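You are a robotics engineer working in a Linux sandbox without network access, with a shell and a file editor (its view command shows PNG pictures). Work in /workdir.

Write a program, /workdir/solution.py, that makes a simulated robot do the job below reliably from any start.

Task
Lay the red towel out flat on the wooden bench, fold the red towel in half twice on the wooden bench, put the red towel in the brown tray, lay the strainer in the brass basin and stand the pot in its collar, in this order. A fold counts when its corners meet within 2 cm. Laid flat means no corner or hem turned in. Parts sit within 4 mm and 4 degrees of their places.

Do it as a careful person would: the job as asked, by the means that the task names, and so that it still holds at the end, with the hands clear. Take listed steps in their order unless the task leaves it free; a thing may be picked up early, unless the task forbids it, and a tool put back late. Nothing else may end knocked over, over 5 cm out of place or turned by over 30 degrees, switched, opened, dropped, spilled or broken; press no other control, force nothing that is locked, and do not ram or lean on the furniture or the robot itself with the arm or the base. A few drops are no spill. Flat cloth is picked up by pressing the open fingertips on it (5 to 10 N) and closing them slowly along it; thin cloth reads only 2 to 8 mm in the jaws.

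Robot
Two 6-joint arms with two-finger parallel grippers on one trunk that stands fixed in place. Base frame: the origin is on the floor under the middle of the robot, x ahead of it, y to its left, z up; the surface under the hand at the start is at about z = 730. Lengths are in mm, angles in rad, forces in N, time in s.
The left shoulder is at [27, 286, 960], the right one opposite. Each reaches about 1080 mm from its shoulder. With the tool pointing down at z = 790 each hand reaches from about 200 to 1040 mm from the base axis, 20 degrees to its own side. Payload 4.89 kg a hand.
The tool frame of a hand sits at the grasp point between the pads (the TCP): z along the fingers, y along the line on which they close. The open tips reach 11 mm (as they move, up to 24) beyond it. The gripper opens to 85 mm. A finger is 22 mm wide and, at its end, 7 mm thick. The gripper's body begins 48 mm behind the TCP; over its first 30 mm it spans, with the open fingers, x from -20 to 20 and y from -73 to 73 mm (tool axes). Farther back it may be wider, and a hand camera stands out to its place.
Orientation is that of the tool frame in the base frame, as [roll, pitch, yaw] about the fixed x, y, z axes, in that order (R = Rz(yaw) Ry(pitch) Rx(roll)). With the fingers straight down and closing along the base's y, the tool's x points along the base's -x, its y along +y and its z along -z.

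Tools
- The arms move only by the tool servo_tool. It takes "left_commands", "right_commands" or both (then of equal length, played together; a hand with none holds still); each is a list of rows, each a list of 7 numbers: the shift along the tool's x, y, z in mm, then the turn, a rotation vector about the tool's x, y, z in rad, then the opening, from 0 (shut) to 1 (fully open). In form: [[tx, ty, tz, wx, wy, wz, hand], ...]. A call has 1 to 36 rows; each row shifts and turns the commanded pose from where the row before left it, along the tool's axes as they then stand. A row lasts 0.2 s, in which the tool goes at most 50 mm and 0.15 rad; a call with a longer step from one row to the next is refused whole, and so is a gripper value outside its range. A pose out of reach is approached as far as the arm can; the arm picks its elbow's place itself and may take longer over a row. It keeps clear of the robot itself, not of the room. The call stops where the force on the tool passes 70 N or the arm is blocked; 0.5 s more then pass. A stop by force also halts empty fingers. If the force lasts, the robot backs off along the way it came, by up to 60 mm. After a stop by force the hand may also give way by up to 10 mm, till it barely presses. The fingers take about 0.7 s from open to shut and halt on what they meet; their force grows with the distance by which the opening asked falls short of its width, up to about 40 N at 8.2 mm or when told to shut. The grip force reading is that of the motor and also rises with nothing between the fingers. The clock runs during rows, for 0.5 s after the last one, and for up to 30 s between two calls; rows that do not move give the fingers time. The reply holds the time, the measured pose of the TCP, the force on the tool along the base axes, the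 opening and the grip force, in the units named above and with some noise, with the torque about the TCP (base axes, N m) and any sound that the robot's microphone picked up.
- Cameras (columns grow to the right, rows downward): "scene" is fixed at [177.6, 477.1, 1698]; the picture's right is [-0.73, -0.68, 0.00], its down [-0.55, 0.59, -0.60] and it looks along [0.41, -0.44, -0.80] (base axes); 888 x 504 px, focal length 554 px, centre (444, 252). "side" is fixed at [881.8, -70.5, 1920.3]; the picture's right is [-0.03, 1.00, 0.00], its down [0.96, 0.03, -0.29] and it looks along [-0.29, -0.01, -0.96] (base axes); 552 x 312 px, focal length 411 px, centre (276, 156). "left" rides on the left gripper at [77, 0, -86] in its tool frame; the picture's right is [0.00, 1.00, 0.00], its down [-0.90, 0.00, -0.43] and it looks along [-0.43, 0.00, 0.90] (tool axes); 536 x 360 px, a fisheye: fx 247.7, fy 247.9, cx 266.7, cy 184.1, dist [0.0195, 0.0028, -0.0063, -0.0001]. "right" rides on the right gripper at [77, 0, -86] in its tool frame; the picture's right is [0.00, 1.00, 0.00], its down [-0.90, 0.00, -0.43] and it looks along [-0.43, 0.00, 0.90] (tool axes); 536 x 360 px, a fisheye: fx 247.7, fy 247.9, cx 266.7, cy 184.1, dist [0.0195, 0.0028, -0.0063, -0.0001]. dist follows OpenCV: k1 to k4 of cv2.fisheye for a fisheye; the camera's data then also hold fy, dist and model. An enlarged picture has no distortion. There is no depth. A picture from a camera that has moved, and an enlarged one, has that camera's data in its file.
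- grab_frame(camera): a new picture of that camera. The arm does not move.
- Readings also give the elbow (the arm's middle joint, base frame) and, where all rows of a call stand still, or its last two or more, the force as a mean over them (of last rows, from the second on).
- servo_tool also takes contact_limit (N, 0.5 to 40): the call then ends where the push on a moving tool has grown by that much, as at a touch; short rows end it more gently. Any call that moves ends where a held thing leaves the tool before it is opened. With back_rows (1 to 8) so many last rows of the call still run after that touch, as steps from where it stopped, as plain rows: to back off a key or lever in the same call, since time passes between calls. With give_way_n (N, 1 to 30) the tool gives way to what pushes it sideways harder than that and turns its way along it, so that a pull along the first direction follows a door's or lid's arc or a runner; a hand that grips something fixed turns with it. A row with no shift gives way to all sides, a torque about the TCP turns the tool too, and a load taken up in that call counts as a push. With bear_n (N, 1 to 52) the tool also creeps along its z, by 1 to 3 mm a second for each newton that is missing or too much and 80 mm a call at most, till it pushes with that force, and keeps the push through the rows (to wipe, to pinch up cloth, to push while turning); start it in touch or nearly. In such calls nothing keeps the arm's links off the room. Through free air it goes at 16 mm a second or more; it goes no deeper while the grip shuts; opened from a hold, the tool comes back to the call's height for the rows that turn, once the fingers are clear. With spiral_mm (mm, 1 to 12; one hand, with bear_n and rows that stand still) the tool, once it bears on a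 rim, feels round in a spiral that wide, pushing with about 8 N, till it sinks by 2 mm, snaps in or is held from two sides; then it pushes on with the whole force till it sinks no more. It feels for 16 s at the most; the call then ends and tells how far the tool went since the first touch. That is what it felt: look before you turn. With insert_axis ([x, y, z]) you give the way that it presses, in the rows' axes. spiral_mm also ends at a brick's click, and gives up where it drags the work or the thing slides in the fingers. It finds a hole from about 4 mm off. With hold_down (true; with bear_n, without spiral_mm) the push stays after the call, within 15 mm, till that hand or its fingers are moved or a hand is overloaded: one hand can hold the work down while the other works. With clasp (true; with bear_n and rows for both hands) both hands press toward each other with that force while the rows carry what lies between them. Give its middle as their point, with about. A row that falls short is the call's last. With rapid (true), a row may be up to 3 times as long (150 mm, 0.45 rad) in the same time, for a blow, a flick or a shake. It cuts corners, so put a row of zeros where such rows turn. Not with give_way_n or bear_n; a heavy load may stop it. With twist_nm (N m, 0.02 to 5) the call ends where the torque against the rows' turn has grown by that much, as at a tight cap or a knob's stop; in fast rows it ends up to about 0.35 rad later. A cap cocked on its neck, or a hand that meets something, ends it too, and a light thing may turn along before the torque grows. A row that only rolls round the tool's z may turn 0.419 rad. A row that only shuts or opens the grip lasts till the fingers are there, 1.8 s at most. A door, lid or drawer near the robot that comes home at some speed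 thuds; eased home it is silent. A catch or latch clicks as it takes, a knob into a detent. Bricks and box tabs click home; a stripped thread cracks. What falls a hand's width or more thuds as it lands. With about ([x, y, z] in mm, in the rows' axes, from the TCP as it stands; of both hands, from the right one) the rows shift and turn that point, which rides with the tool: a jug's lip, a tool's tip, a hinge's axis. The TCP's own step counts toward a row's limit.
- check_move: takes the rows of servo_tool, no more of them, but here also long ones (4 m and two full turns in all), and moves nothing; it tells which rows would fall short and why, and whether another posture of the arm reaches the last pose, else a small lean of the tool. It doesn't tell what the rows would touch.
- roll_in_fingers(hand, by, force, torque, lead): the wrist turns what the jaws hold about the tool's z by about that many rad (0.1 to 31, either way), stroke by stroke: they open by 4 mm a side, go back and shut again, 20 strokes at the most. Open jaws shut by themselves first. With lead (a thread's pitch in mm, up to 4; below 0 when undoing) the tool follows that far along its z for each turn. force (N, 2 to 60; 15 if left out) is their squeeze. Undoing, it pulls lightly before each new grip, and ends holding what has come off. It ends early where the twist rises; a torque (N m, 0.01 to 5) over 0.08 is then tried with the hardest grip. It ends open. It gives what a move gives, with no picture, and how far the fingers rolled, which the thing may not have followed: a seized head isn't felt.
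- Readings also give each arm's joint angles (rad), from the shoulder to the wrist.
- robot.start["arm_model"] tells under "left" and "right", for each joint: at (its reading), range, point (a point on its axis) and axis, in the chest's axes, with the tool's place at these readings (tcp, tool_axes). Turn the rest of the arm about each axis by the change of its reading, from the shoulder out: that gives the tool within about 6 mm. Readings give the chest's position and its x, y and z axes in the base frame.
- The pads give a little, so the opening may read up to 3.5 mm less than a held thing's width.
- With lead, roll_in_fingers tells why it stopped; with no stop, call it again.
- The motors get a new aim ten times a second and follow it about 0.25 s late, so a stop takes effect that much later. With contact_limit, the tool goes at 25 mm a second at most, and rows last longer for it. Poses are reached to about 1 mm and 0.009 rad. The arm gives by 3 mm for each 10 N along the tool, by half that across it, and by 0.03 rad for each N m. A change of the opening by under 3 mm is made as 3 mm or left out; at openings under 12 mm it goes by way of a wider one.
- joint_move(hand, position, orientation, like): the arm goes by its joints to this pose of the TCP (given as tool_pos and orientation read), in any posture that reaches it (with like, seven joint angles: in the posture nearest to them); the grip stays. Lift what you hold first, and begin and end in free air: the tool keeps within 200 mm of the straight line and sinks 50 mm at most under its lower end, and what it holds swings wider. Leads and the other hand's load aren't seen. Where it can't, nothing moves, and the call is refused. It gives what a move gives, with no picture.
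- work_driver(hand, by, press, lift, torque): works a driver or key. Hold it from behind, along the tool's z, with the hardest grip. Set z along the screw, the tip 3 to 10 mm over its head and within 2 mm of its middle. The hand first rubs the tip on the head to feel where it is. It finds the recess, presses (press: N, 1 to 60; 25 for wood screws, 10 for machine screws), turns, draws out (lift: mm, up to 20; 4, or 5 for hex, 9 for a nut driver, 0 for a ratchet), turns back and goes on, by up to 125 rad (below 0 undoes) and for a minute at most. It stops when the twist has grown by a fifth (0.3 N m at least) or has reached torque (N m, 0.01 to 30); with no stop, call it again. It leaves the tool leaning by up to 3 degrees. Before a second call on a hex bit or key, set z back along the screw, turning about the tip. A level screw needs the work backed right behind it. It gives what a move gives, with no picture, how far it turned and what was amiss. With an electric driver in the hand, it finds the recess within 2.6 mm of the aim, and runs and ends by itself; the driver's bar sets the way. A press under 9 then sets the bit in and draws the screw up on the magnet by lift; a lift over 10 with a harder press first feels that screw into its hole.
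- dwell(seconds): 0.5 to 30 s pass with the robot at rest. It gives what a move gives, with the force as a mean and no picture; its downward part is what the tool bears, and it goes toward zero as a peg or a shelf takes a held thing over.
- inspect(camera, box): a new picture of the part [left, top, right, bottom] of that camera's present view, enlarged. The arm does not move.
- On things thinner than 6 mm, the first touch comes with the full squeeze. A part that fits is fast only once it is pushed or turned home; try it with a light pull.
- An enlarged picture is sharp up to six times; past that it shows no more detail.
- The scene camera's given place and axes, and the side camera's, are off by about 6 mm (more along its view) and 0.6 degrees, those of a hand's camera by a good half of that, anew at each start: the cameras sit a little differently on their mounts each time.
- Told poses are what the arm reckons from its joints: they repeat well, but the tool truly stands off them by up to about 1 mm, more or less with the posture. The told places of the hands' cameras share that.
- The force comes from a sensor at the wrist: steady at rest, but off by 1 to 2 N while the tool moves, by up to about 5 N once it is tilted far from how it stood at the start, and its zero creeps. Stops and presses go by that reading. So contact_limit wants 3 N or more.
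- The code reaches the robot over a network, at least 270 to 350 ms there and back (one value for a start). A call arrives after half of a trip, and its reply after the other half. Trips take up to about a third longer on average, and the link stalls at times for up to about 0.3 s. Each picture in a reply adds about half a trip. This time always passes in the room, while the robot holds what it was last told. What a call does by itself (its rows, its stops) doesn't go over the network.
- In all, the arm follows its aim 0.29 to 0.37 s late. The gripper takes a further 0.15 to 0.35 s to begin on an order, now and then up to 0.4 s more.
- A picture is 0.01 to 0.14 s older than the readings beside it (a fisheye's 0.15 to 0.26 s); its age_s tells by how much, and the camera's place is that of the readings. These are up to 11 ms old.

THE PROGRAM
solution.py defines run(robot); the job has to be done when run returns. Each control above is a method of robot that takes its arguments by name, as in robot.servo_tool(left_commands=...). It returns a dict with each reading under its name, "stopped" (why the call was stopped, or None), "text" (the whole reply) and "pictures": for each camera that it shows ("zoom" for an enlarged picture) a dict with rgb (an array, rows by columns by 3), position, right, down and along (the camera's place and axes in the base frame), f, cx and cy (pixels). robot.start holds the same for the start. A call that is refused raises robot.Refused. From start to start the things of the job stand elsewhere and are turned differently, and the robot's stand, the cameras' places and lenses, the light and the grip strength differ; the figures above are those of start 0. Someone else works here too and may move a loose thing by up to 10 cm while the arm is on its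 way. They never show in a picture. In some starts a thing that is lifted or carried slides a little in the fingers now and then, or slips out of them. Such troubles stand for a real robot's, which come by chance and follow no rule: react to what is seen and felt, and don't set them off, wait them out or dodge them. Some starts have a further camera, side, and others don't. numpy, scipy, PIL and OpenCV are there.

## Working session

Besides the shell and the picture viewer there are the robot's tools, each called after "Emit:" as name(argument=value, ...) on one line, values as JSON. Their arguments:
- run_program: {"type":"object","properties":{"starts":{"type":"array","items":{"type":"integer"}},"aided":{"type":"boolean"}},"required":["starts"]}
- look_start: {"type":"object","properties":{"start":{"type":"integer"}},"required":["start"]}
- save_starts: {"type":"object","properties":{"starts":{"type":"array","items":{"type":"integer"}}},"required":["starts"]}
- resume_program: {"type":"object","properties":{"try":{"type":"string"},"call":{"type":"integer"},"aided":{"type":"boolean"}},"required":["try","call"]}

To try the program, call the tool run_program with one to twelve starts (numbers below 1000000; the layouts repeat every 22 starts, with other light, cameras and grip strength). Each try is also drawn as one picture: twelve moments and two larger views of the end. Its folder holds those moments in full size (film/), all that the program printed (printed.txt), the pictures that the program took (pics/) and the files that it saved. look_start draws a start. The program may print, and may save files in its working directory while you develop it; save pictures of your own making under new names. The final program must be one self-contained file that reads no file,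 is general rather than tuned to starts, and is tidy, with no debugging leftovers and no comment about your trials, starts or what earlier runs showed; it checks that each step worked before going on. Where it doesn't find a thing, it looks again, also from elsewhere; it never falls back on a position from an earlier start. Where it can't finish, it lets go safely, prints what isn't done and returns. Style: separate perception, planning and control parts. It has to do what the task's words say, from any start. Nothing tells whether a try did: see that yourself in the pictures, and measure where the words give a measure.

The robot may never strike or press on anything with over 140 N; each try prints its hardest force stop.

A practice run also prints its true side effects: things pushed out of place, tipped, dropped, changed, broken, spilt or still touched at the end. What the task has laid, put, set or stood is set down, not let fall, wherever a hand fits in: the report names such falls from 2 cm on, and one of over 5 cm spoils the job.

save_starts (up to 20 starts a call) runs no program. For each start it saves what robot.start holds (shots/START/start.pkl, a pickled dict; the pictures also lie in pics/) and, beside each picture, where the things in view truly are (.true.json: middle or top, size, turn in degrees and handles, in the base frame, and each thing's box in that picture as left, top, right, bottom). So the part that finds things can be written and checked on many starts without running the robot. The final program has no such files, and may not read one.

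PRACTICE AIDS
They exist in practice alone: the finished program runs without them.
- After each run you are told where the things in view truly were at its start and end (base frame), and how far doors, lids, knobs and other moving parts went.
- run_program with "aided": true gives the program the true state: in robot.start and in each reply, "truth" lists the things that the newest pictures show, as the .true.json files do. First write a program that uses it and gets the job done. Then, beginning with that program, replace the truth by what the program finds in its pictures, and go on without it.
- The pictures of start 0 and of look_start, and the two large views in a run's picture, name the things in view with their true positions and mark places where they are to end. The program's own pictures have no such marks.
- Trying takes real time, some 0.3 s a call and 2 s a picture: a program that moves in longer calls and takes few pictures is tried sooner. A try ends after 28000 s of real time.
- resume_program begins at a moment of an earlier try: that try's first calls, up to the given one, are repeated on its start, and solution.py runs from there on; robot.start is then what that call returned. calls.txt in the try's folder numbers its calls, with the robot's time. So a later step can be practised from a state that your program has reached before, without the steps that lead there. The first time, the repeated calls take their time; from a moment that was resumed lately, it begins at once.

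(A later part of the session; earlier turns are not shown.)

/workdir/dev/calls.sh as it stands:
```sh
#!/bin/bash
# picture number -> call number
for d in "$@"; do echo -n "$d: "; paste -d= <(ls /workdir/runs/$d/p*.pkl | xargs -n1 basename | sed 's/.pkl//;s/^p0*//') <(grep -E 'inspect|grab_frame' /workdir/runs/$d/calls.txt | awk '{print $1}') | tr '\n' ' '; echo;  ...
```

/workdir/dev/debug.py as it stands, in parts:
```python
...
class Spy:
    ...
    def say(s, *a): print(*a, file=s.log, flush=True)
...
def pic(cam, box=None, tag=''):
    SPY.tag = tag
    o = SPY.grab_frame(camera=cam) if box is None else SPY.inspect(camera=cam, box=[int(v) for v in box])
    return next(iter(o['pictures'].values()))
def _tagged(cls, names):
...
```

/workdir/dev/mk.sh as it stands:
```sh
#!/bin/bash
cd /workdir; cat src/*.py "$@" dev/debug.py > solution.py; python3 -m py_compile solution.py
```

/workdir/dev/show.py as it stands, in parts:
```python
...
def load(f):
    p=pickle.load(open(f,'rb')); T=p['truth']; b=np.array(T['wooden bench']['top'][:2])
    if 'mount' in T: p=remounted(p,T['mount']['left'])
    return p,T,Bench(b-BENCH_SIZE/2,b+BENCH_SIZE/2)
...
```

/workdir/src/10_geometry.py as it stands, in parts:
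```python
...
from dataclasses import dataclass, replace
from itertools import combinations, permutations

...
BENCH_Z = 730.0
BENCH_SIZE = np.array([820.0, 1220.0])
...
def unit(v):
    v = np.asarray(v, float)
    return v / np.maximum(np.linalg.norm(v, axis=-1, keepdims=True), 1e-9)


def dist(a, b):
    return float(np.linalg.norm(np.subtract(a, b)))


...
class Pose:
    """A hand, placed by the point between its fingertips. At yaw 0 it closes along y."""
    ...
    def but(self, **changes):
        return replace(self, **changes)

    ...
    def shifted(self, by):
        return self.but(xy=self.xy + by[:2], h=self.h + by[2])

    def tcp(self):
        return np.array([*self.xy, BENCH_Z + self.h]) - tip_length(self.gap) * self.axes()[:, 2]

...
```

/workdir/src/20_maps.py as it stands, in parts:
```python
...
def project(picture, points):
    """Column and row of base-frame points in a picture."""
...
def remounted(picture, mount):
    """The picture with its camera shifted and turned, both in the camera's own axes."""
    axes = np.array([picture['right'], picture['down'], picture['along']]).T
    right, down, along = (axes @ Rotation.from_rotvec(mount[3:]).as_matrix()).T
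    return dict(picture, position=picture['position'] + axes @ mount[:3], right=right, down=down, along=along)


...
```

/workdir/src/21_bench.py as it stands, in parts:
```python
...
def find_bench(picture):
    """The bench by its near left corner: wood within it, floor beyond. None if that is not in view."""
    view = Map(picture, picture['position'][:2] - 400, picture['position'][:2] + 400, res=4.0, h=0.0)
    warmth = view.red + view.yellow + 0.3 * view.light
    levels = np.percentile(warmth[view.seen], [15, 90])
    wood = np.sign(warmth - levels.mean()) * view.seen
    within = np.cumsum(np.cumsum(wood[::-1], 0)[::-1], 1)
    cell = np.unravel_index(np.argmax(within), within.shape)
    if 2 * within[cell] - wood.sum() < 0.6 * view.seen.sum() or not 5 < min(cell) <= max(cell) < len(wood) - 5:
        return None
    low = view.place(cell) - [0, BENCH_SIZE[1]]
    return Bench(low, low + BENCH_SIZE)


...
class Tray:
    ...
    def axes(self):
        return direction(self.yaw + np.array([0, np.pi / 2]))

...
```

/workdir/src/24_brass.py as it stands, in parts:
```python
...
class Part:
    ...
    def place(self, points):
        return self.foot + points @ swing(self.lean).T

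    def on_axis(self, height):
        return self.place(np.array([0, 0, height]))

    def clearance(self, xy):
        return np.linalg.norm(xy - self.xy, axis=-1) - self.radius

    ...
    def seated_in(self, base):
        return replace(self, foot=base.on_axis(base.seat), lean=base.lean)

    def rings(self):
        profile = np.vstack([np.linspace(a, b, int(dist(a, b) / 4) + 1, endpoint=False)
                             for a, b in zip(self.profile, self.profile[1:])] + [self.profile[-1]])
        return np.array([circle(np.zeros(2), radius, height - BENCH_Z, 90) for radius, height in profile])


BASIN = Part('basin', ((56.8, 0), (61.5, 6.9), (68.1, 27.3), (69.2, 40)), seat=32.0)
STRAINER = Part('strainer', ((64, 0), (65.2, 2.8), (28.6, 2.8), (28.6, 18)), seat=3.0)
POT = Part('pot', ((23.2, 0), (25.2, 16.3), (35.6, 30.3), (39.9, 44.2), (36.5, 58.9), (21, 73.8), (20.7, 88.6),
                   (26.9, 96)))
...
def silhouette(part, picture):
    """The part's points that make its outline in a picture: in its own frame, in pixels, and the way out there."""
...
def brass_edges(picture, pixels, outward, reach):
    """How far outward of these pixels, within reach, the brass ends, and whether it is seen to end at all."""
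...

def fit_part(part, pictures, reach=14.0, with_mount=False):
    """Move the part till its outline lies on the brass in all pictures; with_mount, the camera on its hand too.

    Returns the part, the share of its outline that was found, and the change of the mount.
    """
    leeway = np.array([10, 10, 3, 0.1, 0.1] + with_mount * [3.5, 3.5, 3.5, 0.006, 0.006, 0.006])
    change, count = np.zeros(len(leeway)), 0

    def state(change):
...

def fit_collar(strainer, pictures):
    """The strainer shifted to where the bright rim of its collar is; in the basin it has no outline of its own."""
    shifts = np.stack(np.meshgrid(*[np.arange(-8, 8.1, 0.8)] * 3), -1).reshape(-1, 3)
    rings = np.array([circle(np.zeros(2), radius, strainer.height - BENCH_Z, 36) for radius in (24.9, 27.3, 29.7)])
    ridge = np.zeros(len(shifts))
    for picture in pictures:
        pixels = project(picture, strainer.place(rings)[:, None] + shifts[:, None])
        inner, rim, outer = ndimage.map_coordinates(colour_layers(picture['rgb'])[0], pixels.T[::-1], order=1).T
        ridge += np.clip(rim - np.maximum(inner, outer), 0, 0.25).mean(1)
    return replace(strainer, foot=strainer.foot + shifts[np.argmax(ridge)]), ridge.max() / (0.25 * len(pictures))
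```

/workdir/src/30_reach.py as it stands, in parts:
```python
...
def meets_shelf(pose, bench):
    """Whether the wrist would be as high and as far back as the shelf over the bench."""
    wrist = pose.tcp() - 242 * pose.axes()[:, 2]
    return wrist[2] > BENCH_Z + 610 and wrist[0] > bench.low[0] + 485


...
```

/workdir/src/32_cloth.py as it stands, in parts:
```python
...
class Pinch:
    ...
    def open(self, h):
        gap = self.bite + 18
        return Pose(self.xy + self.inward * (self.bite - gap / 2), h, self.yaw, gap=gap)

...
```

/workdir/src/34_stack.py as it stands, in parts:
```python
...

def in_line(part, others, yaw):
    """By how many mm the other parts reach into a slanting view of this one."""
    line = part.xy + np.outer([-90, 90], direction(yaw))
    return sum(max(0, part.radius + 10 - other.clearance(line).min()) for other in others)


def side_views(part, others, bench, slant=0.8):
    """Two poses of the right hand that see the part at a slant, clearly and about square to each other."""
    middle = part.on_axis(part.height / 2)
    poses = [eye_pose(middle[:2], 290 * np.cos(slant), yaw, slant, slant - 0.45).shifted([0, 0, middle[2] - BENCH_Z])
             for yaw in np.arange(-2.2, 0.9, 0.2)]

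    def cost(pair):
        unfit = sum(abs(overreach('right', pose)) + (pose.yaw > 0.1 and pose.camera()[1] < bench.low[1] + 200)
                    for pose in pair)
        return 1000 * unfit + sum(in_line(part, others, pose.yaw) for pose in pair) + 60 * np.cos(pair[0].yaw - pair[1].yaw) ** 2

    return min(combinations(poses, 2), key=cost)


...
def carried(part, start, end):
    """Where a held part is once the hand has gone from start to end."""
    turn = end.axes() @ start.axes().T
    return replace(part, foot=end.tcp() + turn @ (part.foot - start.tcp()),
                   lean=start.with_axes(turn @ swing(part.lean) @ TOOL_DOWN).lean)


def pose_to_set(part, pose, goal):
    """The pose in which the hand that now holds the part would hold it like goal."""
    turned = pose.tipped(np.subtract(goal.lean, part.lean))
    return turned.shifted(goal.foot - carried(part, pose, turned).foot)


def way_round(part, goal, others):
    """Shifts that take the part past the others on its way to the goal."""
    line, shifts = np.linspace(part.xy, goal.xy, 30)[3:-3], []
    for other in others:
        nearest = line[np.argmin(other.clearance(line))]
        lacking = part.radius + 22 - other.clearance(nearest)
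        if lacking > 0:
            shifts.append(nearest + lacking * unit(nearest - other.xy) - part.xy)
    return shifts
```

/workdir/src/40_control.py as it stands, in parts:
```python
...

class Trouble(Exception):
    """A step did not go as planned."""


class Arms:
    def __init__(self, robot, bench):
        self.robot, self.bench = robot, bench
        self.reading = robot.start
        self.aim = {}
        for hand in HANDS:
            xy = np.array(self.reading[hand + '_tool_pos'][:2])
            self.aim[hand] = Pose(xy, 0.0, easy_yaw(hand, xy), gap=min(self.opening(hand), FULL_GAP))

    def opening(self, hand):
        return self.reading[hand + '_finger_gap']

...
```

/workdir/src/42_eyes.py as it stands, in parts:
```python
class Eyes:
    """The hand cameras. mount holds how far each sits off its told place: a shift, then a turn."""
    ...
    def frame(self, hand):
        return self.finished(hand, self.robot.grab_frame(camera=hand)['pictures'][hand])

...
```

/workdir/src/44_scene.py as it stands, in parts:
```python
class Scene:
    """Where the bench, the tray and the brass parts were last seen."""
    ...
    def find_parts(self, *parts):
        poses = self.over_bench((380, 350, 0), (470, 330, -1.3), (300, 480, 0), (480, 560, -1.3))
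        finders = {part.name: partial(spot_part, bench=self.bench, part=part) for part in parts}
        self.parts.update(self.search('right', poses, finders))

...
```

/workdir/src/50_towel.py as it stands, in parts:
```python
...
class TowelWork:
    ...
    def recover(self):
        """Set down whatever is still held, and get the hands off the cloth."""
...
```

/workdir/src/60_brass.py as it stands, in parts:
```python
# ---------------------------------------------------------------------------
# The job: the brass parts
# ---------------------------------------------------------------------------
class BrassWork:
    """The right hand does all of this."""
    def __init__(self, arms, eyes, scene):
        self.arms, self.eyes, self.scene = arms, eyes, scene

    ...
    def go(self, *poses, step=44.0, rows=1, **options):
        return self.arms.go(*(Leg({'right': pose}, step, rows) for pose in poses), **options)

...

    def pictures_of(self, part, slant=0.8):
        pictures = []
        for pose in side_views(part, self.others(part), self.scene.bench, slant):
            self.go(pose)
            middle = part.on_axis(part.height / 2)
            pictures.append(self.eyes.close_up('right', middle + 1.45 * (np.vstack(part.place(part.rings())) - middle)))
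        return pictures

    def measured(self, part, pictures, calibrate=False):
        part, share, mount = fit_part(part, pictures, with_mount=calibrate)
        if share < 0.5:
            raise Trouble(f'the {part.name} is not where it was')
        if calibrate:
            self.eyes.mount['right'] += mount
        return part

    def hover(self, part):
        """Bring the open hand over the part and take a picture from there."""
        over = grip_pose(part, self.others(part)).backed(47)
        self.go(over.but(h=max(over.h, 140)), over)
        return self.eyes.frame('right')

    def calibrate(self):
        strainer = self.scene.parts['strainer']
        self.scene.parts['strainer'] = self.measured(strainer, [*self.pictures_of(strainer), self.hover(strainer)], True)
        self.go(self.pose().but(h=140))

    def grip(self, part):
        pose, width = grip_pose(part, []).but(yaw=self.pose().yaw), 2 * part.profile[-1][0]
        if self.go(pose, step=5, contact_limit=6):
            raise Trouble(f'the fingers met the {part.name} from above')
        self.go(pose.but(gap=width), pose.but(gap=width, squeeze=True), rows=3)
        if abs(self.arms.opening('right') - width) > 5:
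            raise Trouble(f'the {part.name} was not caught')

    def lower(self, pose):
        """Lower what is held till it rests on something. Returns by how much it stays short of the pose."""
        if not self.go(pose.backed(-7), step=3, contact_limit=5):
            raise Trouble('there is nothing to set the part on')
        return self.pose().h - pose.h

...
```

```bash
cd /workdir && python3 - <<'EOF'
import re
s=open('src/10_geometry.py').read()
s=s.replace("""    def tcp(self):""","""    def backed(self, by):
        return self.shifted(-by * self.axes()[:, 2])

    def tcp(self):""").replace("from itertools","from functools import partial\nfrom itertools")
open('src/10_geometry.py','w').write(s)
s=open('src/34_stack.py').read()
s=s[:s.index('def way_round')]+'''def way_round(start, goal, radius, others):
    """Places by way of which a load of this radius passes the other parts."""
    line, places = np.linspace(start, goal, 30)[3:-3], []
    for other in others:
        nearest = line[np.argmin(other.clearance(line))]
        lacking = radius + 22 - other.clearance(nearest)
        if lacking > 0:
            places.append(nearest + lacking * unit(nearest - other.xy))
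    return places


'''
open('src/34_stack.py','w').write(s)
s=open('src/24_brass.py').read()
a=s.index('def fit_part'); b=s.index('def fit_collar')
s=s[:a]+'''def match_outline(part, picture, reach):
    """Points of the part's outline, the pixels where the brass ends near them, and the way out in mm a pixel."""
    size = dist(picture['position'], part.on_axis(part.height / 2)) / picture['f']
    points, pixels, outward = silhouette(part, picture)
    if len(points) < 20:
        raise Trouble(f'the {part.name} is out of view')
    offset, found = brass_edges(picture, pixels, outward, reach / size)
    return points, pixels + offset[:, None] * outward, size * outward * found[:, None]


def fit_part(part, pictures, with_mount=False):
    """Move the part till its outline lies on the brass in all pictures; with_mount, the camera on its hand too.

    Returns the part, the share of its outline that the worst picture bears out, and the change of the mount.
    """
    leeway = np.array([10, 10, 3, 0.1, 0.1] + with_mount * [3.5, 3.5, 3.5, 0.006, 0.006, 0.006])

    def state(change):
        return part.moved(change), [remounted(picture, change[5:]) if with_mount else picture for picture in pictures]

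    def misses(change):
        moved, views = state(change)
        return [((project(view, moved.place(points)) - edge) * outward).sum(1)
                for view, (points, edge, outward) in zip(views, matches)]

    def cost(change, outlier):
        return np.r_[outlier * np.arctan(np.concatenate(misses(change)) / outlier), change / leeway]

    change = np.zeros(len(leeway))
    for reach in (14, 14, 7, 3, 2):
        moved, views = state(change)
        matches = [match_outline(moved, view, reach) for view in views]
        change = optimize.least_squares(cost, change, args=(reach / 3,), x_scale=leeway, max_nfev=15).x
    share = min(((abs(miss) < 1) & outward.any(1)).mean() for miss, (_, _, outward) in zip(misses(change), matches))
    return part.moved(change), share, change[5:]


def still_there(part, picture):
    return match_outline(part, picture, 5)[2].any(1).mean() > 0.4


'''+s[b:]
open('src/24_brass.py','w').write(s)
s=open('src/40_control.py').read()
t='''class Trouble(Exception):
    """A step did not go as planned."""


'''
s=s.replace(t,'').replace("def __init__(self, robot, bench):\n        self.robot, self.bench = robot, bench","def __init__(self, robot, bench=None):\n        self.robot, self.bench = robot, bench")
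open('src/40_control.py','w').write(s)
s=open('src/10_geometry.py').read()
s=s.replace("# ---------------------------------------------------------------------------\n# Geometry",t+"# ---------------------------------------------------------------------------\n# Geometry")
open('src/10_geometry.py','w').write(s)
s=open('src/30_reach.py').read()
s=s.replace("    return wrist[2] > BENCH_Z + 610","    return bench is not None and wrist[2] > BENCH_Z + 610")
open('src/30_reach.py','w').write(s)
s=open('src/21_bench.py').read()
s=s.replace("low = view.place(cell) - [0, BENCH_SIZE[1]]","low = view.place(cell) + [10, -10 - BENCH_SIZE[1]]")
open('src/21_bench.py','w').write(s)
s=open('src/60_brass.py').read()
s=s[:s.index('    def lower(')]+'''    def lift(self, part, clear_h, lean):
        """Raise the part that was just gripped till its foot is that high."""
        taken = self.pose()
        rise = max(12, BENCH_Z + clear_h - part.foot[2])
        self.go(taken.shifted([0, 0, 12]), taken.shifted([0, 0, rise]).but(lean=lean), step=20)
        return carried(part, taken, self.pose())

    def carry(self, part, pose, others):
        start = self.pose()
        self.go(*(start.but(xy=xy) for xy in way_round(start.xy, pose.xy, part.radius, others)), pose, step=25)

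    def lower(self, pose, beyond):
        if not self.go(pose.backed(-beyond), step=3, contact_limit=5):
            raise Trouble('there is nothing to set the part on')

    def let_go(self):
        pose = self.pose().but(gap=80.0, squeeze=False)
        self.go(pose.backed(5), rows=4)
        self.go(pose.backed(30), pose.but(h=max(pose.h + 50, 140)))

    def set_into(self, held, base, others):
        held = self.measured(held, [self.eyes.frame('right')])
        seated = pose_to_set(held, self.pose(), held.seated_in(base))
        self.carry(held, seated.backed(base.height - base.seat + 6), others)
        if not still_there(self.scene.parts['basin'], self.eyes.frame('right')):
            raise Trouble('the basin is not where it was')
        self.lower(seated, 7)
        if self.pose().h > seated.h + 3:
            self.go(self.pose(), rows=3, bear_n=8, spiral_mm=5)
        if self.pose().h > seated.h + 4:
            raise Trouble(f'the {held.name} would not go into the {base.name}')

    def put_back(self, part, taken, others):
        self.go(self.pose().backed(22), step=10)
        self.carry(part, taken.but(h=self.pose().h), others)
        self.lower(taken, 15)

    def as_it_lies(self, part):
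        """The part as it is seen after being put in its place, and as it should be."""
        basin = self.scene.parts['basin']
        pictures = self.pictures_of(basin if part is STRAINER else place_of(part, basin))
        goal = place_of(part, self.measured(basin, pictures, 0.2))
        lying, share = (fit_collar if part is STRAINER else fit_part)(goal, pictures)[:2]
        if share < 0.2:
            raise Trouble(f'the {part.name} is not seen in its place')
        return lying, goal

    def try_to_stack(self, part):
        parts = self.scene.parts
        self.scene.find_parts(*{BASIN, part, POT})
        if not self.eyes.mount['right'].any():
            self.calibrate()
        basin = parts['basin'] = self.measured(parts['basin'], self.pictures_of(parts['basin']))
        base = basin if part is STRAINER else place_of(STRAINER, basin)
        pictures = self.pictures_of(parts[part.name])
        loose = self.measured(parts[part.name], pictures)
        loose = self.measured(loose, [*pictures, self.hover(loose)])
        self.grip(loose)
        taken, others = self.pose(), self.others(loose, base)
        held = self.lift(loose, base.place(base.rings())[..., 2].max() + 6 - BENCH_Z, base.lean)
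        try:
            self.set_into(held, base, others)
            self.let_go()
            lying, goal = self.as_it_lies(part)
            if dist(lying.foot, goal.foot) > 3.2 or dist(lying.lean, goal.lean) > 0.06:
                self.hover(lying)
                self.grip(lying)
                raise Trouble(f'the {part.name} sits askew')
            parts[part.name] = lying
        except Trouble:
            if self.pose().squeeze and self.arms.opening('right') > 20:
                self.put_back(loose, taken, others)
            raise

    def stack(self, part):
        retry(4, partial(self.try_to_stack, part), self.let_go)


'''
s=s.replace("""    def measured(self, part, pictures, calibrate=False):
        part, share, mount = fit_part(part, pictures, with_mount=calibrate)
        if share < 0.5:""","""    def measured(self, part, pictures, least=0.4, calibrate=False):
        part, share, mount = fit_part(part, pictures, with_mount=calibrate)
        if share < least:""").replace("""        self.scene.parts['strainer'] = self.measured(strainer, [*self.pictures_of(strainer), self.hover(strainer)], True)
""","""        pictures = [*self.pictures_of(strainer), self.hover(strainer)]
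        self.scene.parts['strainer'] = self.measured(strainer, pictures, calibrate=True)
""").replace("def pictures_of(self, part, slant=0.8)","def pictures_of(self, part)").replace("self.scene.bench, slant)","self.scene.bench)")
open('src/60_brass.py','w').write(s)
s=open('src/34_stack.py').read()
s=s.replace("def side_views(part, others, bench, slant=0.8):","def side_views(part, others, bench):").replace("    middle = part.on_axis(part.height / 2)\n","    middle = part.on_axis(part.height / 2)\n    slant = 0.75 + (middle[2] - BENCH_Z) / 350\n")
s=s.replace("def in_line(",'''def place_of(part, basin):
    strainer = STRAINER.seated_in(basin)
    return strainer if part.name == strainer.name else part.seated_in(strainer)


def in_line(''')
open('src/34_stack.py','w').write(s)
s=open('src/40_control.py').read()
s=s.replace("class Arms:",'''def retry(times, step, recover):
    for remaining in reversed(range(times)):
        try:
            return step()
        except Trouble:
            recover()
            if not remaining:
                raise


class Arms:''')
open('src/40_control.py','w').write(s)
s=open('dev/debug.py').read()
s+='''
_tagged(BrassWork, ['try_to_stack', 'calibrate', 'grip', 'set_into', 'put_back', 'as_it_lies'])
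_tagged(Scene, ['find_bench', 'find_tray', 'find_parts'])
_NAMES = {'basin': 'brass basin', 'strainer': 'brass strainer', 'pot': 'brass water pot'}
def _fit(f):
    def g(part, pictures, **k):
        r = f(part, pictures, **k); q = r[0]; t = SPY.truth.get(_NAMES[q.name]); c = q.on_axis(q.height/2)
        SPY.say('fit', q.name, len(pictures), c.round(1), 'lean', np.degrees(q.lean).round(1), 'dfoot', (q.foot-part.foot).round(1), 'share %.2f' % r[1], t and ((c-t['centre']).round(1).tolist(), t['tilt']))
        return r
    return g
fit_part, fit_collar = _fit(fit_part), _fit(fit_collar)
'''
open('dev/debug.py','w').write(s)
EOF
cat > dev/e22.py <<'EOF'
def run(robot):
    a = Arms(robot); eyes = Eyes(robot, a); scene = Scene(a, eyes); scene.find_bench(); SPY.truth['mount'] = eyes.mount
    b = BrassWork(a, eyes, scene); b.stack(STRAINER); b.stack(POT)
EOF
dev/mk.sh dev/e22.py
```

```text
(no output)
```

Emit:
run_program(starts=[48,54,59,61,67,51], aided=true)

```text
start 48: the program ran to its end; ended at 121 s after 59 calls; force stops 0; side effects: none; picture: runs/031_start48/film.png
truly, at the start (base frame, mm): red towel middle [759.0, 406.0, 752.0], its own corners [[856.0, 356.0, 731.0], [729.0, 415.0, 731.0], [708.0, 335.0, 731.0], [821.0, 490.0, 731.0]], 21% lying open; wooden bench top [828.0, -20.0, 730.0], turned 90.0 degrees; towel tray top [549.0, -268.0, 735.0], turned -92.0 degrees; brass basin middle [783.0, -236.0, 755.0], turned -86.0 degrees; brass strainer middle [792.0, -408.0, 744.0], turned -86.0 degrees; brass water pot middle [932.0, -418.0, 783.0], turned -165.0 degrees; reed mat middle [836.0, -317.0, 732.0], turned -86.0 degrees; brown tray middle [549.0, -268.0, 741.0], turned -92.0 degrees
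truly, at the end (base frame, mm): red towel middle [759.0, 406.0, 752.0], its own corners [[856.0, 356.0, 731.0], [729.0, 415.0, 731.0], [708.0, 335.0, 731.0], [821.0, 490.0, 731.0]], 21% lying open; wooden bench top [828.0, -20.0, 730.0], turned 90.0 degrees; towel tray top [549.0, -268.0, 735.0], turned -92.0 degrees; brass basin middle [783.0, -236.0, 755.0], turned -86.0 degrees; brass strainer middle [784.0, -236.0, 776.0], turned -86.0 degrees; brass water pot middle [784.0, -236.0, 818.0], turned -165.0 degrees; brown tray middle [549.0, -268.0, 741.0], turned -92.0 degrees; reed mat middle [836.0, -317.0, 732.0], turned -86.0 degrees

start 54: the program ran to its end; ended at 250 s after 115 calls; force stops 0; side effects: none; picture: runs/031_start54/film.png
truly, at the start (base frame, mm): red towel middle [560.0, 224.0, 750.0], its own corners [[678.0, 197.0, 731.0], [531.0, 227.0, 731.0], [512.0, 123.0, 731.0], [642.0, 304.0, 731.0]], 23% lying open; wooden bench top [678.0, -170.0, 730.0], turned 90.0 degrees; towel tray top [404.0, -455.0, 735.0], turned -88.0 degrees; brass basin middle [641.0, -263.0, 754.0], turned -62.0 degrees; brass strainer middle [698.0, -571.0, 744.0], turned 106.0 degrees; brass water pot middle [798.0, -407.0, 783.0], turned 74.0 degrees; reed mat middle [678.0, -435.0, 732.0], turned -90.0 degrees; brown tray middle [404.0, -455.0, 741.0], turned -88.0 degrees
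truly, at the end (base frame, mm): red towel middle [560.0, 224.0, 750.0], its own corners [[678.0, 197.0, 731.0], [531.0, 227.0, 731.0], [512.0, 123.0, 731.0], [642.0, 304.0, 731.0]], 23% lying open; wooden bench top [678.0, -170.0, 730.0], turned 90.0 degrees; towel tray top [404.0, -455.0, 735.0], turned -88.0 degrees; brass basin middle [633.0, -216.0, 751.0], turned -60.0 degrees; brass strainer middle [634.0, -216.0, 772.0], turned 101.0 degrees; brass water pot middle [907.0, -419.0, 769.0], turned 94.0 degrees; reed mat middle [678.0, -435.0, 732.0], turned -90.0 degrees; brown tray middle [404.0, -455.0, 741.0], turned -88.0 degrees
EXC Trouble('the pot is not where it was')

start 59: the program ran to its end; ended at 128 s after 63 calls; force stops 0; side effects: none; picture: runs/031_start59/film.png
truly, at the start (base frame, mm): red towel middle [558.0, 185.0, 751.0], its own corners [[650.0, 109.0, 731.0], [524.0, 192.0, 731.0], [489.0, 122.0, 731.0], [639.0, 245.0, 731.0]], 21% lying open; wooden bench top [678.0, -270.0, 730.0], turned 90.0 degrees; towel tray top [400.0, -504.0, 735.0], turned -87.0 degrees; brass basin middle [630.0, -437.0, 755.0], turned -90.0 degrees; brass strainer middle [658.0, -650.0, 744.0], turned -84.0 degrees; brass water pot middle [814.0, -541.0, 782.0], turned -27.0 degrees; brown tray middle [400.0, -504.0, 741.0], turned -87.0 degrees; reed mat middle [678.0, -521.0, 732.0], turned -90.0 degrees
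truly, at the end (base frame, mm): red towel middle [558.0, 185.0, 751.0], its own corners [[650.0, 109.0, 731.0], [524.0, 192.0, 731.0], [489.0, 122.0, 731.0], [639.0, 245.0, 731.0]], 21% lying open; wooden bench top [678.0, -270.0, 730.0], turned 90.0 degrees; towel tray top [400.0, -504.0, 735.0], turned -87.0 degrees; brass basin middle [630.0, -437.0, 755.0], turned -90.0 degrees; brass strainer middle [629.0, -437.0, 776.0], turned -84.0 degrees; brass water pot middle [629.0, -436.0, 818.0], turned -29.0 degrees; brown tray middle [400.0, -504.0, 741.0], turned -87.0 degrees; reed mat middle [678.0, -521.0, 732.0], turned -90.0 degrees

start 61: the program ran to its end; ended at 135 s after 63 calls; force stops 0; side effects: none; picture: runs/031_start61/film.png
truly, at the start (base frame, mm): red towel middle [575.0, 161.0, 752.0], its own corners [[683.0, 119.0, 731.0], [543.0, 159.0, 731.0], [535.0, 87.0, 732.0], [632.0, 246.0, 731.0]], 21% lying open; wooden bench top [728.0, -270.0, 730.0], turned 90.0 degrees; towel tray top [452.0, -532.0, 735.0], turned -88.0 degrees; brass basin middle [700.0, -402.0, 755.0], turned -178.0 degrees; brass strainer middle [707.0, -705.0, 744.0], turned 91.0 degrees; brass water pot middle [872.0, -618.0, 781.0], turned 106.0 degrees; reed mat middle [732.0, -535.0, 732.0], turned -89.0 degrees; brown tray middle [452.0, -532.0, 741.0], turned -88.0 degrees
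truly, at the end (base frame, mm): red towel middle [575.0, 161.0, 752.0], its own corners [[683.0, 119.0, 731.0], [543.0, 159.0, 731.0], [535.0, 87.0, 732.0], [632.0, 246.0, 731.0]], 21% lying open; wooden bench top [728.0, -270.0, 730.0], turned 90.0 degrees; towel tray top [452.0, -532.0, 735.0], turned -88.0 degrees; brass basin middle [700.0, -402.0, 755.0], turned -178.0 degrees; brass strainer middle [701.0, -402.0, 776.0], turned 91.0 degrees; brass water pot middle [700.0, -401.0, 818.0], turned 105.0 degrees; brown tray middle [452.0, -532.0, 741.0], turned -88.0 degrees; reed mat middle [732.0, -535.0, 732.0], turned -89.0 degrees

start 67: the program ran to its end; ended at 123 s after 59 calls; force stops 0; side effects: none; picture: runs/031_start67/film.png
truly, at the start (base frame, mm): red towel middle [614.0, 176.0, 750.0], its own corners [[720.0, 119.0, 731.0], [576.0, 183.0, 731.0], [566.0, 117.0, 733.0], [693.0, 232.0, 731.0]], 21% lying open; wooden bench top [728.0, -270.0, 730.0], turned 90.0 degrees; towel tray top [455.0, -458.0, 735.0], turned -96.0 degrees; brass basin middle [698.0, -500.0, 755.0], turned -78.0 degrees; brass strainer middle [824.0, -709.0, 744.0], turned -58.0 degrees; brass water pot middle [838.0, -556.0, 783.0], turned -78.0 degrees; brown tray middle [455.0, -458.0, 741.0], turned -96.0 degrees
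truly, at the end (base frame, mm): red towel middle [614.0, 176.0, 750.0], its own corners [[720.0, 119.0, 731.0], [576.0, 183.0, 731.0], [566.0, 117.0, 733.0], [693.0, 232.0, 731.0]], 21% lying open; wooden bench top [728.0, -270.0, 730.0], turned 90.0 degrees; towel tray top [455.0, -458.0, 735.0], turned -96.0 degrees; brass basin middle [698.0, -500.0, 755.0], turned -78.0 degrees; brass strainer middle [699.0, -500.0, 776.0], turned -58.0 degrees; brass water pot middle [697.0, -500.0, 818.0], turned -78.0 degrees; brown tray middle [455.0, -458.0, 741.0], turned -96.0 degrees; reed mat middle [763.0, -572.0, 732.0], turned -78.0 degrees

start 51: the program ran to its end; ended at 117 s after 59 calls; force stops 0; side effects: none; picture: runs/031_start51/film.png
truly, at the start (base frame, mm): red towel middle [537.0, 93.0, 750.0], its own corners [[608.0, -2.0, 731.0], [509.0, 106.0, 731.0], [470.0, 49.0, 731.0], [627.0, 148.0, 731.0]], 23% lying open; wooden bench top [628.0, -370.0, 730.0], turned 90.0 degrees; towel tray top [343.0, -623.0, 735.0], turned -91.0 degrees; brass basin middle [590.0, -547.0, 755.0], turned -86.0 degrees; brass strainer middle [601.0, -719.0, 744.0], turned -86.0 degrees; brass water pot middle [723.0, -694.0, 783.0], turned -177.0 degrees; brown tray middle [343.0, -623.0, 741.0], turned -91.0 degrees
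truly, at the end (base frame, mm): red towel middle [537.0, 93.0, 750.0], its own corners [[608.0, -2.0, 731.0], [509.0, 106.0, 731.0], [470.0, 49.0, 731.0], [627.0, 148.0, 731.0]], 23% lying open; wooden bench top [628.0, -370.0, 730.0], turned 90.0 degrees; towel tray top [343.0, -623.0, 735.0], turned -91.0 degrees; brass basin middle [590.0, -547.0, 755.0], turned -86.0 degrees; brass strainer middle [591.0, -548.0, 776.0], turned -86.0 degrees; brass water pot middle [590.0, -548.0, 818.0], turned -177.0 degrees; brown tray middle [343.0, -623.0, 741.0], turned -91.0 degrees; reed mat middle [645.0, -627.0, 732.0], turned -86.0 degrees
```

```bash
cd /workdir; grep -E '^fit|^==|^!!|stopped' runs/031_start54/log.txt | cut -c1-190 | sed 's/stopped in row//; s/(right hand): the force on the tool changed by as much as was asked.*/touch/'; for s in 59 61; do echo; grep -E '^fit|^!!|stopped' runs/031_start$s/log.txt | cut -c1-260 | sed 's/stopped in row//; s/(right hand): the force on the tool changed by as much as was asked.*/touch/'; done
```

```text
== find_bench
== try_to_stack
== find_parts
== calibrate
fit strainer 3 [ 697.3 -571.6  744.6] lean [-0.3  0. ] dfoot [-0.8  4.7  1.6] share 0.97 ([-0.7, -0.6, 0.6], 0)
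fit basin 2 [ 640.3 -263.7  754.6] lean [ 0.3 -5.6] dfoot [-3.7  6.6  0.7] share 0.82 ([-0.7, -0.7, 0.6], 5)
fit strainer 2 [ 697.3 -571.8  744.5] lean [-0.2  0. ] dfoot [ 0.  -0.2 -0.1] share 0.99 ([-0.7, -0.8, 0.5], 0)
fit strainer 3 [ 697.3 -571.8  744.5] lean [-0.2  0. ] dfoot [-0.  0. -0.] share 0.98 ([-0.7, -0.8, 0.5], 0)
== grip
== set_into
fit strainer 1 [ 697.2 -571.9  796.6] lean [ 0.4 -5.9] dfoot [-0.1 -0.7  0.1] share 1.00 ([-0.8, 0.1, 0.6], 6)
!! set_into the basin is not where it was
== put_back
  [99] t=63.1 r [697.8, -571.7, 31.5] F[-0.5, 0.2, -1.0] g56.3  25 touch
!! try_to_stack the basin is not where it was
== try_to_stack
== find_parts
fit basin 2 [ 632.2 -216.5  750.6] lean [ 0.1 -1. ] dfoot [-1.9  5.4 -3.4] share 0.69 ([-0.8, -0.5, -0.4], 1)
fit strainer 2 [ 697.9 -572.6  744.5] lean [-0.3 -0. ] dfoot [1.7 1.7 1.5] share 1.00 ([-0.1, -0.6, 0.5], 0)
fit strainer 3 [ 697.8 -572.5  744.5] lean [-0.2 -0. ] dfoot [-0.1  0.1  0. ] share 0.97 ([-0.2, -0.5, 0.5], 0)
== grip
== set_into
fit strainer 1 [ 697.6 -573.   788.9] lean [-0.3 -0.2] dfoot [-0.6 -0.3  1.2] share 1.00 ([-0.4, -0.0, -0.1], 1)
  [152] t=106.8 r [633.1, -215.1, 56.3] F[-0.6, 1.2, 0.9] g56.3  6 touch
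== as_it_lies
fit basin 2 [ 632.  -216.2  750.9] lean [ 0.1 -0.9] dfoot [-0.2  0.3  0.3] share 0.81 ([-1.0, -0.2, -0.1], 1)
fit strainer 2 [ 632.8 -215.1  772.7] lean [ 0.1 -0.9] dfoot [0.8 0.8 0.8] share 0.65 ([-1.2, 0.9, 0.7], 1)
== try_to_stack
== find_parts
fit basin 2 [ 632.2 -216.3  750.7] lean [ 0.1 -0.8] dfoot [-1.8  5.7 -3.3] share 0.70 ([-0.8, -0.3, -0.3], 1)
fit pot 2 [ 797.  -407.5  783.8] lean [ 0.2 -0.2] dfoot [-1.   2.6  1.8] share 0.88 ([-1.0, -0.5, 0.8], 0)
fit pot 3 [ 797.  -407.7  783.7] lean [ 0.3 -0.3] dfoot [ 0.  -0.2 -0.1] share 0.87 ([-1.0, -0.7, 0.7], 0)
== grip
  [207] t=154.7 r [796.4, -407.4, 161.2] F[0.1, 0.0, -0.8] g18.9  3 (right hand): the held thing left the tool; the commanded pose is now the measured one
!! try_to_stack  3 (right hand): the held thing left the tool; the commanded pose is now the measured one
== try_to_stack
== find_parts
fit basin 2 [ 632.1 -216.1  750.7] lean [ 0.1 -0.8] dfoot [-2.   5.9 -3.3] share 0.80 ([-0.9, -0.1, -0.3], 1)
fit pot 2 [ 796.7 -407.5  783.9] lean [ 0.3 -0.2] dfoot [-1.2  2.7  1.9] share 0.88 ([-0.3, -0.5, 0.9], 0)
fit pot 3 [ 796.6 -407.6  783.8] lean [ 0.3 -0.2] dfoot [-0.  -0.1 -0.1] share 0.89 ([-0.4, -0.6, 0.8], 0)
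== grip
  [243] t=192.8 r [796.4, -407.5, 161.9] F[-0.1, -0.1, -1.3] g40.6  3 (right hand): the held thing left the tool; the commanded pose is now the measured one
!! try_to_stack  3 (right hand): the held thing left the tool; the commanded pose is now the measured one
== try_to_stack
== find_parts
fit basin 2 [ 631.9 -216.2  750.7] lean [ 0.1 -0.9] dfoot [-2.1  5.8 -3.3] share 0.77 ([-1.1, -0.2, -0.3], 1)
fit pot 2 [ 900.  -419.1  770.7] lean [-0.7 -2.3] dfoot [  7.3  -0.7 -11.3] share 0.11 ([-7.0, -0.1, 1.7], 76)
!! try_to_stack the pot is not where it was
== try_to_stack
== find_parts
fit basin 2 [ 632.1 -216.1  750.6] lean [ 0.3 -0.8] dfoot [-2.   6.  -3.4] share 0.77 ([-0.9, -0.1, -0.4], 1)
fit pot 2 [ 899.2 -418.   771.3] lean [-3.5 -2.1] dfoot [  2.1   0.6 -10.5] share 0.09 ([-7.8, 1.0, 2.3], 76)
!! try_to_stack the pot is not where it was

fit strainer 3 [ 660.7 -650.5  745.1] lean [-0.2  0.1] dfoot [-1.  -3.5  2.1] share 0.97 ([2.7, -0.5, 1.1], 0)
fit basin 2 [ 631.3 -437.   755.6] lean [-0.1  0.3] dfoot [-16.3  -4.    1.6] share 0.96 ([1.3, -0.0, 0.6], 0)
fit strainer 2 [ 660.5 -650.4  745.1] lean [-0.2  0.2] dfoot [-0.1  0.  -0. ] share 0.97 ([2.5, -0.4, 1.1], 0)
fit strainer 3 [ 660.5 -650.3  745.1] lean [-0.3  0.2] dfoot [-0.1  0.1 -0. ] share 0.94 ([2.5, -0.3, 1.1], 0)
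fit strainer 1 [ 660.7 -649.3  790.9] lean [-0.4  0.2] dfoot [0.7 0.7 0.2] share 0.91 ([2.7, -0.3, 0.9], 0)
  [95] t=53.3 r [630.9, -437.7, 64.1] F[1.2, -0.6, -1.3] g57.1  7 touch
fit basin 2 [ 631.2 -437.1  756.1] lean [0.  0.7] dfoot [-0.   0.   0.4] share 0.87 ([1.2, -0.1, 1.1], 0)
fit strainer 2 [ 631.2 -436.6  777.1] lean [0.  0.7] dfoot [0.  0.8 0. ] share 0.70 ([1.2, 0.4, 1.1], 0)
fit basin 2 [ 631.4 -436.8  756.4] lean [0.1 0.7] dfoot [1.9 0.3 2.4] share 0.91 ([1.4, 0.2, 1.4], 0)
fit pot 2 [ 815.5 -541.4  783.3] lean [-12.2  -0. ] dfoot [-8.2  1.5  2.4] share 0.89 ([1.5, -0.4, 1.3], 13)
fit pot 3 [ 815.5 -541.5  783.3] lean [-12.1  -0. ] dfoot [ 0.1 -0.  -0.1] share 0.87 ([1.5, -0.5, 1.3], 13)
fit pot 1 [ 823.3 -541.2  839.1] lean [ 1.6 -1. ] dfoot [ 1.9 -1.4  0.8] share 0.99 ([1.3, -0.2, 2.1], 1)
  [159] t=114.4 r [633.1, -439.8, 146.7] F[0.8, -0.2, -1.9] g53.7  9 touch
fit basin 2 [ 631.6 -436.9  755.9] lean [0.1 0.3] dfoot [ 0.2 -0.1 -0.4] share 0.60 ([1.6, 0.1, 0.9], 0)
fit pot 2 [ 630.5 -435.5  819.2] lean [ 0.2 -0. ] dfoot [-0.9  1.4  0.3] share 0.52 ([1.5, 0.5, 1.2], 0)

fit strainer 3 [ 707.5 -705.6  746.1] lean [0.  4.6] dfoot [3.4 2.4 3.1] share 0.99 ([0.5, -0.6, 2.1], 4)
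fit basin 2 [ 701.6 -401.7  756.9] lean [ 0.4 -0.1] dfoot [1.6 3.5 2.9] share 0.85 ([1.6, 0.3, 1.9], 0)
fit strainer 2 [ 708.2 -705.8  746.1] lean [-0.   4.7] dfoot [ 0.7 -0.1  0. ] share 0.90 ([1.2, -0.8, 2.1], 4)
fit strainer 3 [ 707.9 -705.8  746.1] lean [-0.1  4.6] dfoot [-0.2 -0.1 -0. ] share 0.95 ([0.9, -0.8, 2.1], 4)
fit strainer 1 [ 707.5 -704.6  792.9] lean [ 0.8 -1.1] dfoot [-0.7  0.6 -0.1] share 1.00 ([0.5, -0.6, 1.9], 1)
  [90] t=56.9 r [702.1, -402.3, 64.3] F[0.1, 0.1, 1.0] g57.6  7 touch
fit basin 2 [ 701.6 -401.9  756.9] lean [ 0.4 -0. ] dfoot [ 0.1 -0.1  0. ] share 0.86 ([1.6, 0.1, 1.9], 0)
fit strainer 2 [ 701.5 -401.1  778.7] lean [ 0.4 -0. ] dfoot [0.  0.8 0.8] share 0.71 ([0.5, 0.9, 2.7], 0)
fit basin 2 [ 701.7 -401.9  756.9] lean [ 0.4 -0.2] dfoot [-0.3 -0.7  2.9] share 0.79 ([1.7, 0.1, 1.9], 0)
fit pot 2 [ 873.4 -617.9  784. ] lean [-10.6  -0.3] dfoot [-7.6  1.1  2.8] share 0.90 ([1.4, 0.1, 3.0], 11)
fit pot 3 [ 873.3 -617.9  783.9] lean [-10.5  -0.2] dfoot [ 0.   0.  -0.1] share 0.74 ([1.3, 0.1, 2.9], 11)
fit pot 1 [ 879.4 -617.8  841.2] lean [ 2.2 -0.4] dfoot [ 1.  -1.2  0.2] share 1.00 ([0.4, -0.8, 3.2], 0)
  [160] t=120.2 r [702.8, -401.2, 146.3] F[0.0, 0.1, -1.6] g53.2  9 touch
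fit basin 2 [ 701.9 -401.6  756.9] lean [0.2 0.1] dfoot [ 0.1  0.3 -0. ] share 0.66 ([1.9, 0.4, 1.9], 0)
fit pot 2 [ 701.4 -401.2  820.2] lean [0.1 0.1] dfoot [-0.3  0.6  0.3] share 0.49 ([1.4, -0.2, 2.2], 0)
```

View /workdir/runs/031_start54/film.png

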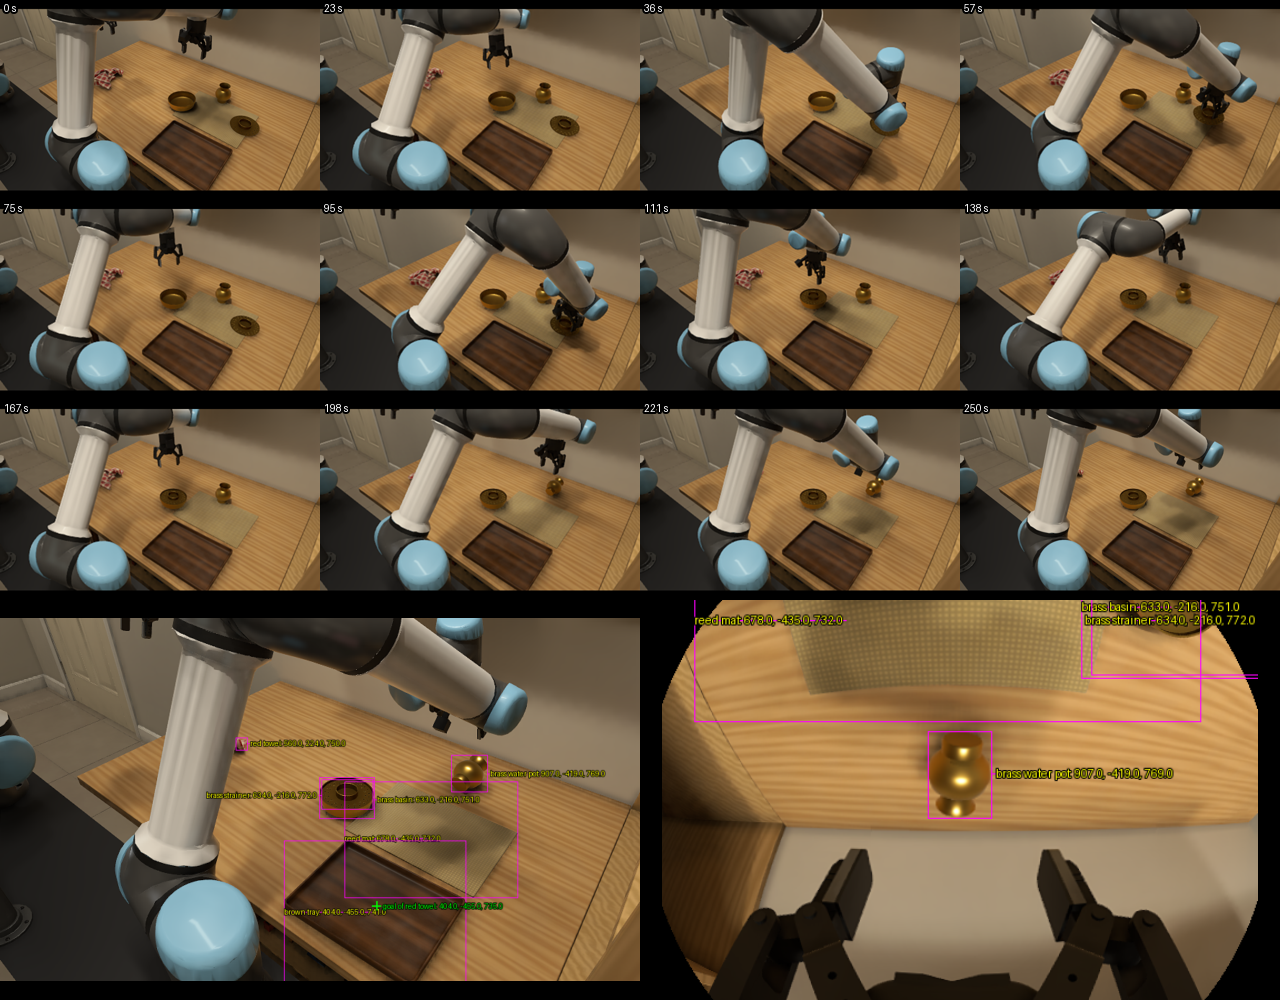

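```bash
cd /workdir && grep -vE '^pic' runs/031_start54/log.txt | grep -A9 '== grip' | cut -c1-220; cat runs/031_start54/printed.txt; python3 - <<'EOF'
import pickle,glob
for d in sorted(glob.glob('runs/031*')):
    print(d,[(pickle.load(open(f,'rb'))['state']['right_grip_force'],pickle.load(open(f,'rb'))['state']['right_finger_gap']) for f in sorted(glob.glob(d+'/p*set_into.pkl'))])
EOF
```

```text
== grip
  [62] t=42.9 r [697.1, -572.0, 24.2] F[-0.1, -0.4, 0.4] g80.3 
  [66] t=45.6 r [697.2, -571.8, 30.7] F[-0.5, 0.9, -0.5] g57.3 
  [69] t=47.3 r [697.1, -569.7, 82.6] F[0.3, 1.1, -1.7] g57.3 
== set_into
fit strainer 1 [ 697.2 -571.9  796.6] lean [ 0.4 -5.9] dfoot [-0.1 -0.7  0.1] share 1.00 ([-0.8, 0.1, 0.6], 6)
  [78] t=51.4 r [640.8, -259.0, 75.1] F[-0.4, -0.5, -1.9] g57.3 
!! set_into the basin is not where it was
== put_back
  [84] t=53.5 r [639.7, -256.8, 96.7] F[-0.5, 0.2, -2.0] g57.3 
--
== grip
  [134] t=95.4 r [697.6, -572.7, 24.0] F[-1.0, 0.4, -0.3] g80.6 
  [139] t=97.9 r [697.4, -572.2, 30.2] F[-0.1, 0.2, -0.3] g56.3 
  [141] t=99.5 r [697.5, -572.3, 73.3] F[-0.7, 0.0, -1.3] g56.3 
== set_into
fit strainer 1 [ 697.6 -573.   788.9] lean [-0.3 -0.2] dfoot [-0.6 -0.3  1.2] share 1.00 ([-0.4, -0.0, -0.1], 1)
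  [148] t=104.2 r [632.6, -215.0, 66.7] F[-1.0, 1.0, -2.1] g56.3 
  [152] t=106.8 r [633.1, -215.1, 56.3] F[-0.6, 1.2, 0.9] g56.3 stopped in row 6 (right hand): the force on the tool changed by as much as was asked; the commanded pose now lies on the row's line, as far along as the too
  [155] t=109.5 r [632.7, -215.0, 54.7] F[-0.2, 0.4, 0.8] g80.0 
  [156] t=111.1 r [633.8, -215.9, 152.8] F[-1.2, 1.0, -1.2] g80.0 
--
== grip
  [200] t=149.9 r [796.8, -407.0, 102.0] F[-0.5, 0.2, 0.8] g80.0 
  [205] t=153.1 r [796.7, -407.3, 108.9] F[-0.4, 0.7, -0.5] g53.1 
  [207] t=154.7 r [796.4, -407.4, 161.2] F[0.1, 0.0, -0.8] g18.9 stopped in row 3 (right hand): the held thing left the tool; the commanded pose is now the measured one
!! try_to_stack stopped in row 3 (right hand): the held thing left the tool; the commanded pose is now the measured one
  [209] t=157.3 r [796.2, -407.4, 158.8] F[-0.5, 0.6, 0.2] g80.6 
  [210] t=158.7 r [796.8, -407.1, 203.7] F[-0.8, 0.3, -1.0] g80.6 
== try_to_stack
== find_parts
  [212] t=161.3 r [718.1, -430.2, 305.4] F[-0.4, 0.2, -0.5] g85.1 
--
== grip
  [238] t=187.4 r [796.2, -407.5, 102.3] F[-0.5, 0.4, 0.5] g80.3 
  [241] t=190.9 r [796.2, -407.3, 109.4] F[-0.5, 0.8, -0.4] g52.8 
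  [243] t=192.8 r [796.4, -407.5, 161.9] F[-0.1, -0.1, -1.3] g40.6 stopped in row 3 (right hand): the held thing left the tool; the commanded pose is now the measured one
!! try_to_stack stopped in row 3 (right hand): the held thing left the tool; the commanded pose is now the measured one
  [246] t=195.8 r [796.2, -407.6, 159.4] F[-0.1, -0.8, -0.6] g80.3 
  [247] t=198.2 r [796.6, -407.6, 203.6] F[-0.2, 0.7, -0.1] g80.3 
== try_to_stack
== find_parts
  [249] t=200.0 r [718.1, -430.3, 305.5] F[-0.9, -0.4, 0.0] g84.5 
EXC Trouble('the pot is not where it was')
runs/031_start48 [(37.4, 57.6), (36.8, 57.6), (37.3, 52.8), (37.3, 52.8)]
runs/031_start51 [(22.4, 57.2), (22.9, 57.2), (22.7, 53.6), (22.5, 53.6)]
runs/031_start54 [(23.3, 57.3), (22.2, 57.3), (22.6, 56.3), (22.6, 56.3)]
runs/031_start59 [(41.1, 57.1), (41.7, 57.1), (41.7, 53.7), (41.3, 53.7)]
runs/031_start61 [(32.1, 57.6), (32.5, 57.6), (32.1, 53.2), (32.3, 53.2)]
runs/031_start67 [(31.8, 56.9), (31.6, 56.9), (31.6, 53.5), (31.9, 53.5)]
```

```bash
cd /workdir && dev/calls.sh 031_start54; cat > dev/e23.py <<'EOF'
def run(robot):
    a = Arms(robot); eyes = Eyes(robot, a); scene = Scene(a, eyes); b = BrassWork(a, eyes, scene); T = SPY.truth
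    def st(tag):
        pic('right', [160, 120, 380, 340], tag); t = T['brass water pot']; print(tag, np.round(np.array(t['centre'])-a.pose('right').tcp(), 1), t['tilt'], a.opening('right'), a.reading['right_grip_force'])
    for d in (26, 19, 12):
        c = np.array(T['brass water pot']['centre']); P = Pose(c[:2], c[2]-730+48-d, -.4, gap=80)
        try:
            b.go(P, step=20); b.go(P.but(gap=54), P.but(gap=54, squeeze=True), rows=3); st(f'g{d}'); P = b.pose()
            b.go(P.backed(15), step=20); st('up')
            b.go(*[P.backed(15).shifted([0, s, z]) for s, z in ((20, 0), (0, 8), (20, 0), (0, 0))], step=20, rows=1); st('mv')
            b.go(b.pose(), rows=30); st('wait')
            b.lower(P, 10)
        except Trouble as e: print(e)
        b.go(b.pose().but(gap=80, squeeze=False).backed(5), rows=4); st('rel')
EOF
dev/mk.sh dev/e23.py
```

```text
031_start54: 1_find_bench=2 2_find_parts=4 3_calibrate=6 4_calibrate=8 5_calibrate=10 6_calibrate=13 7_calibrate=15 8_calibrate=17 9_calibrate=19 10_calibrate=21 11_set_into=25 12_set_into=27 13_find_parts=34 14_find_parts=36 15_find_parts=38 16_find_parts=40 17_find_parts=42 18_find_parts=44 19_set_into=48 20_set_into=50 21_as_it_lies=55 22_as_it_lies=57 23_find_parts=59 24_find_parts=61 25_find_parts=63 26_find_parts=65 27_find_parts=67 28_find_parts=69 29_find_parts=76 30_find_parts=78 31_find_parts=80 32_find_parts=82 33_find_parts=84 34_find_parts=86 35_find_parts=93 36_find_parts=95 37_find_parts=97 38_find_parts=99 39_find_parts=101 40_find_parts=105 41_find_parts=107 42_find_parts=109 43_find_parts=111 44_find_parts=113 
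```

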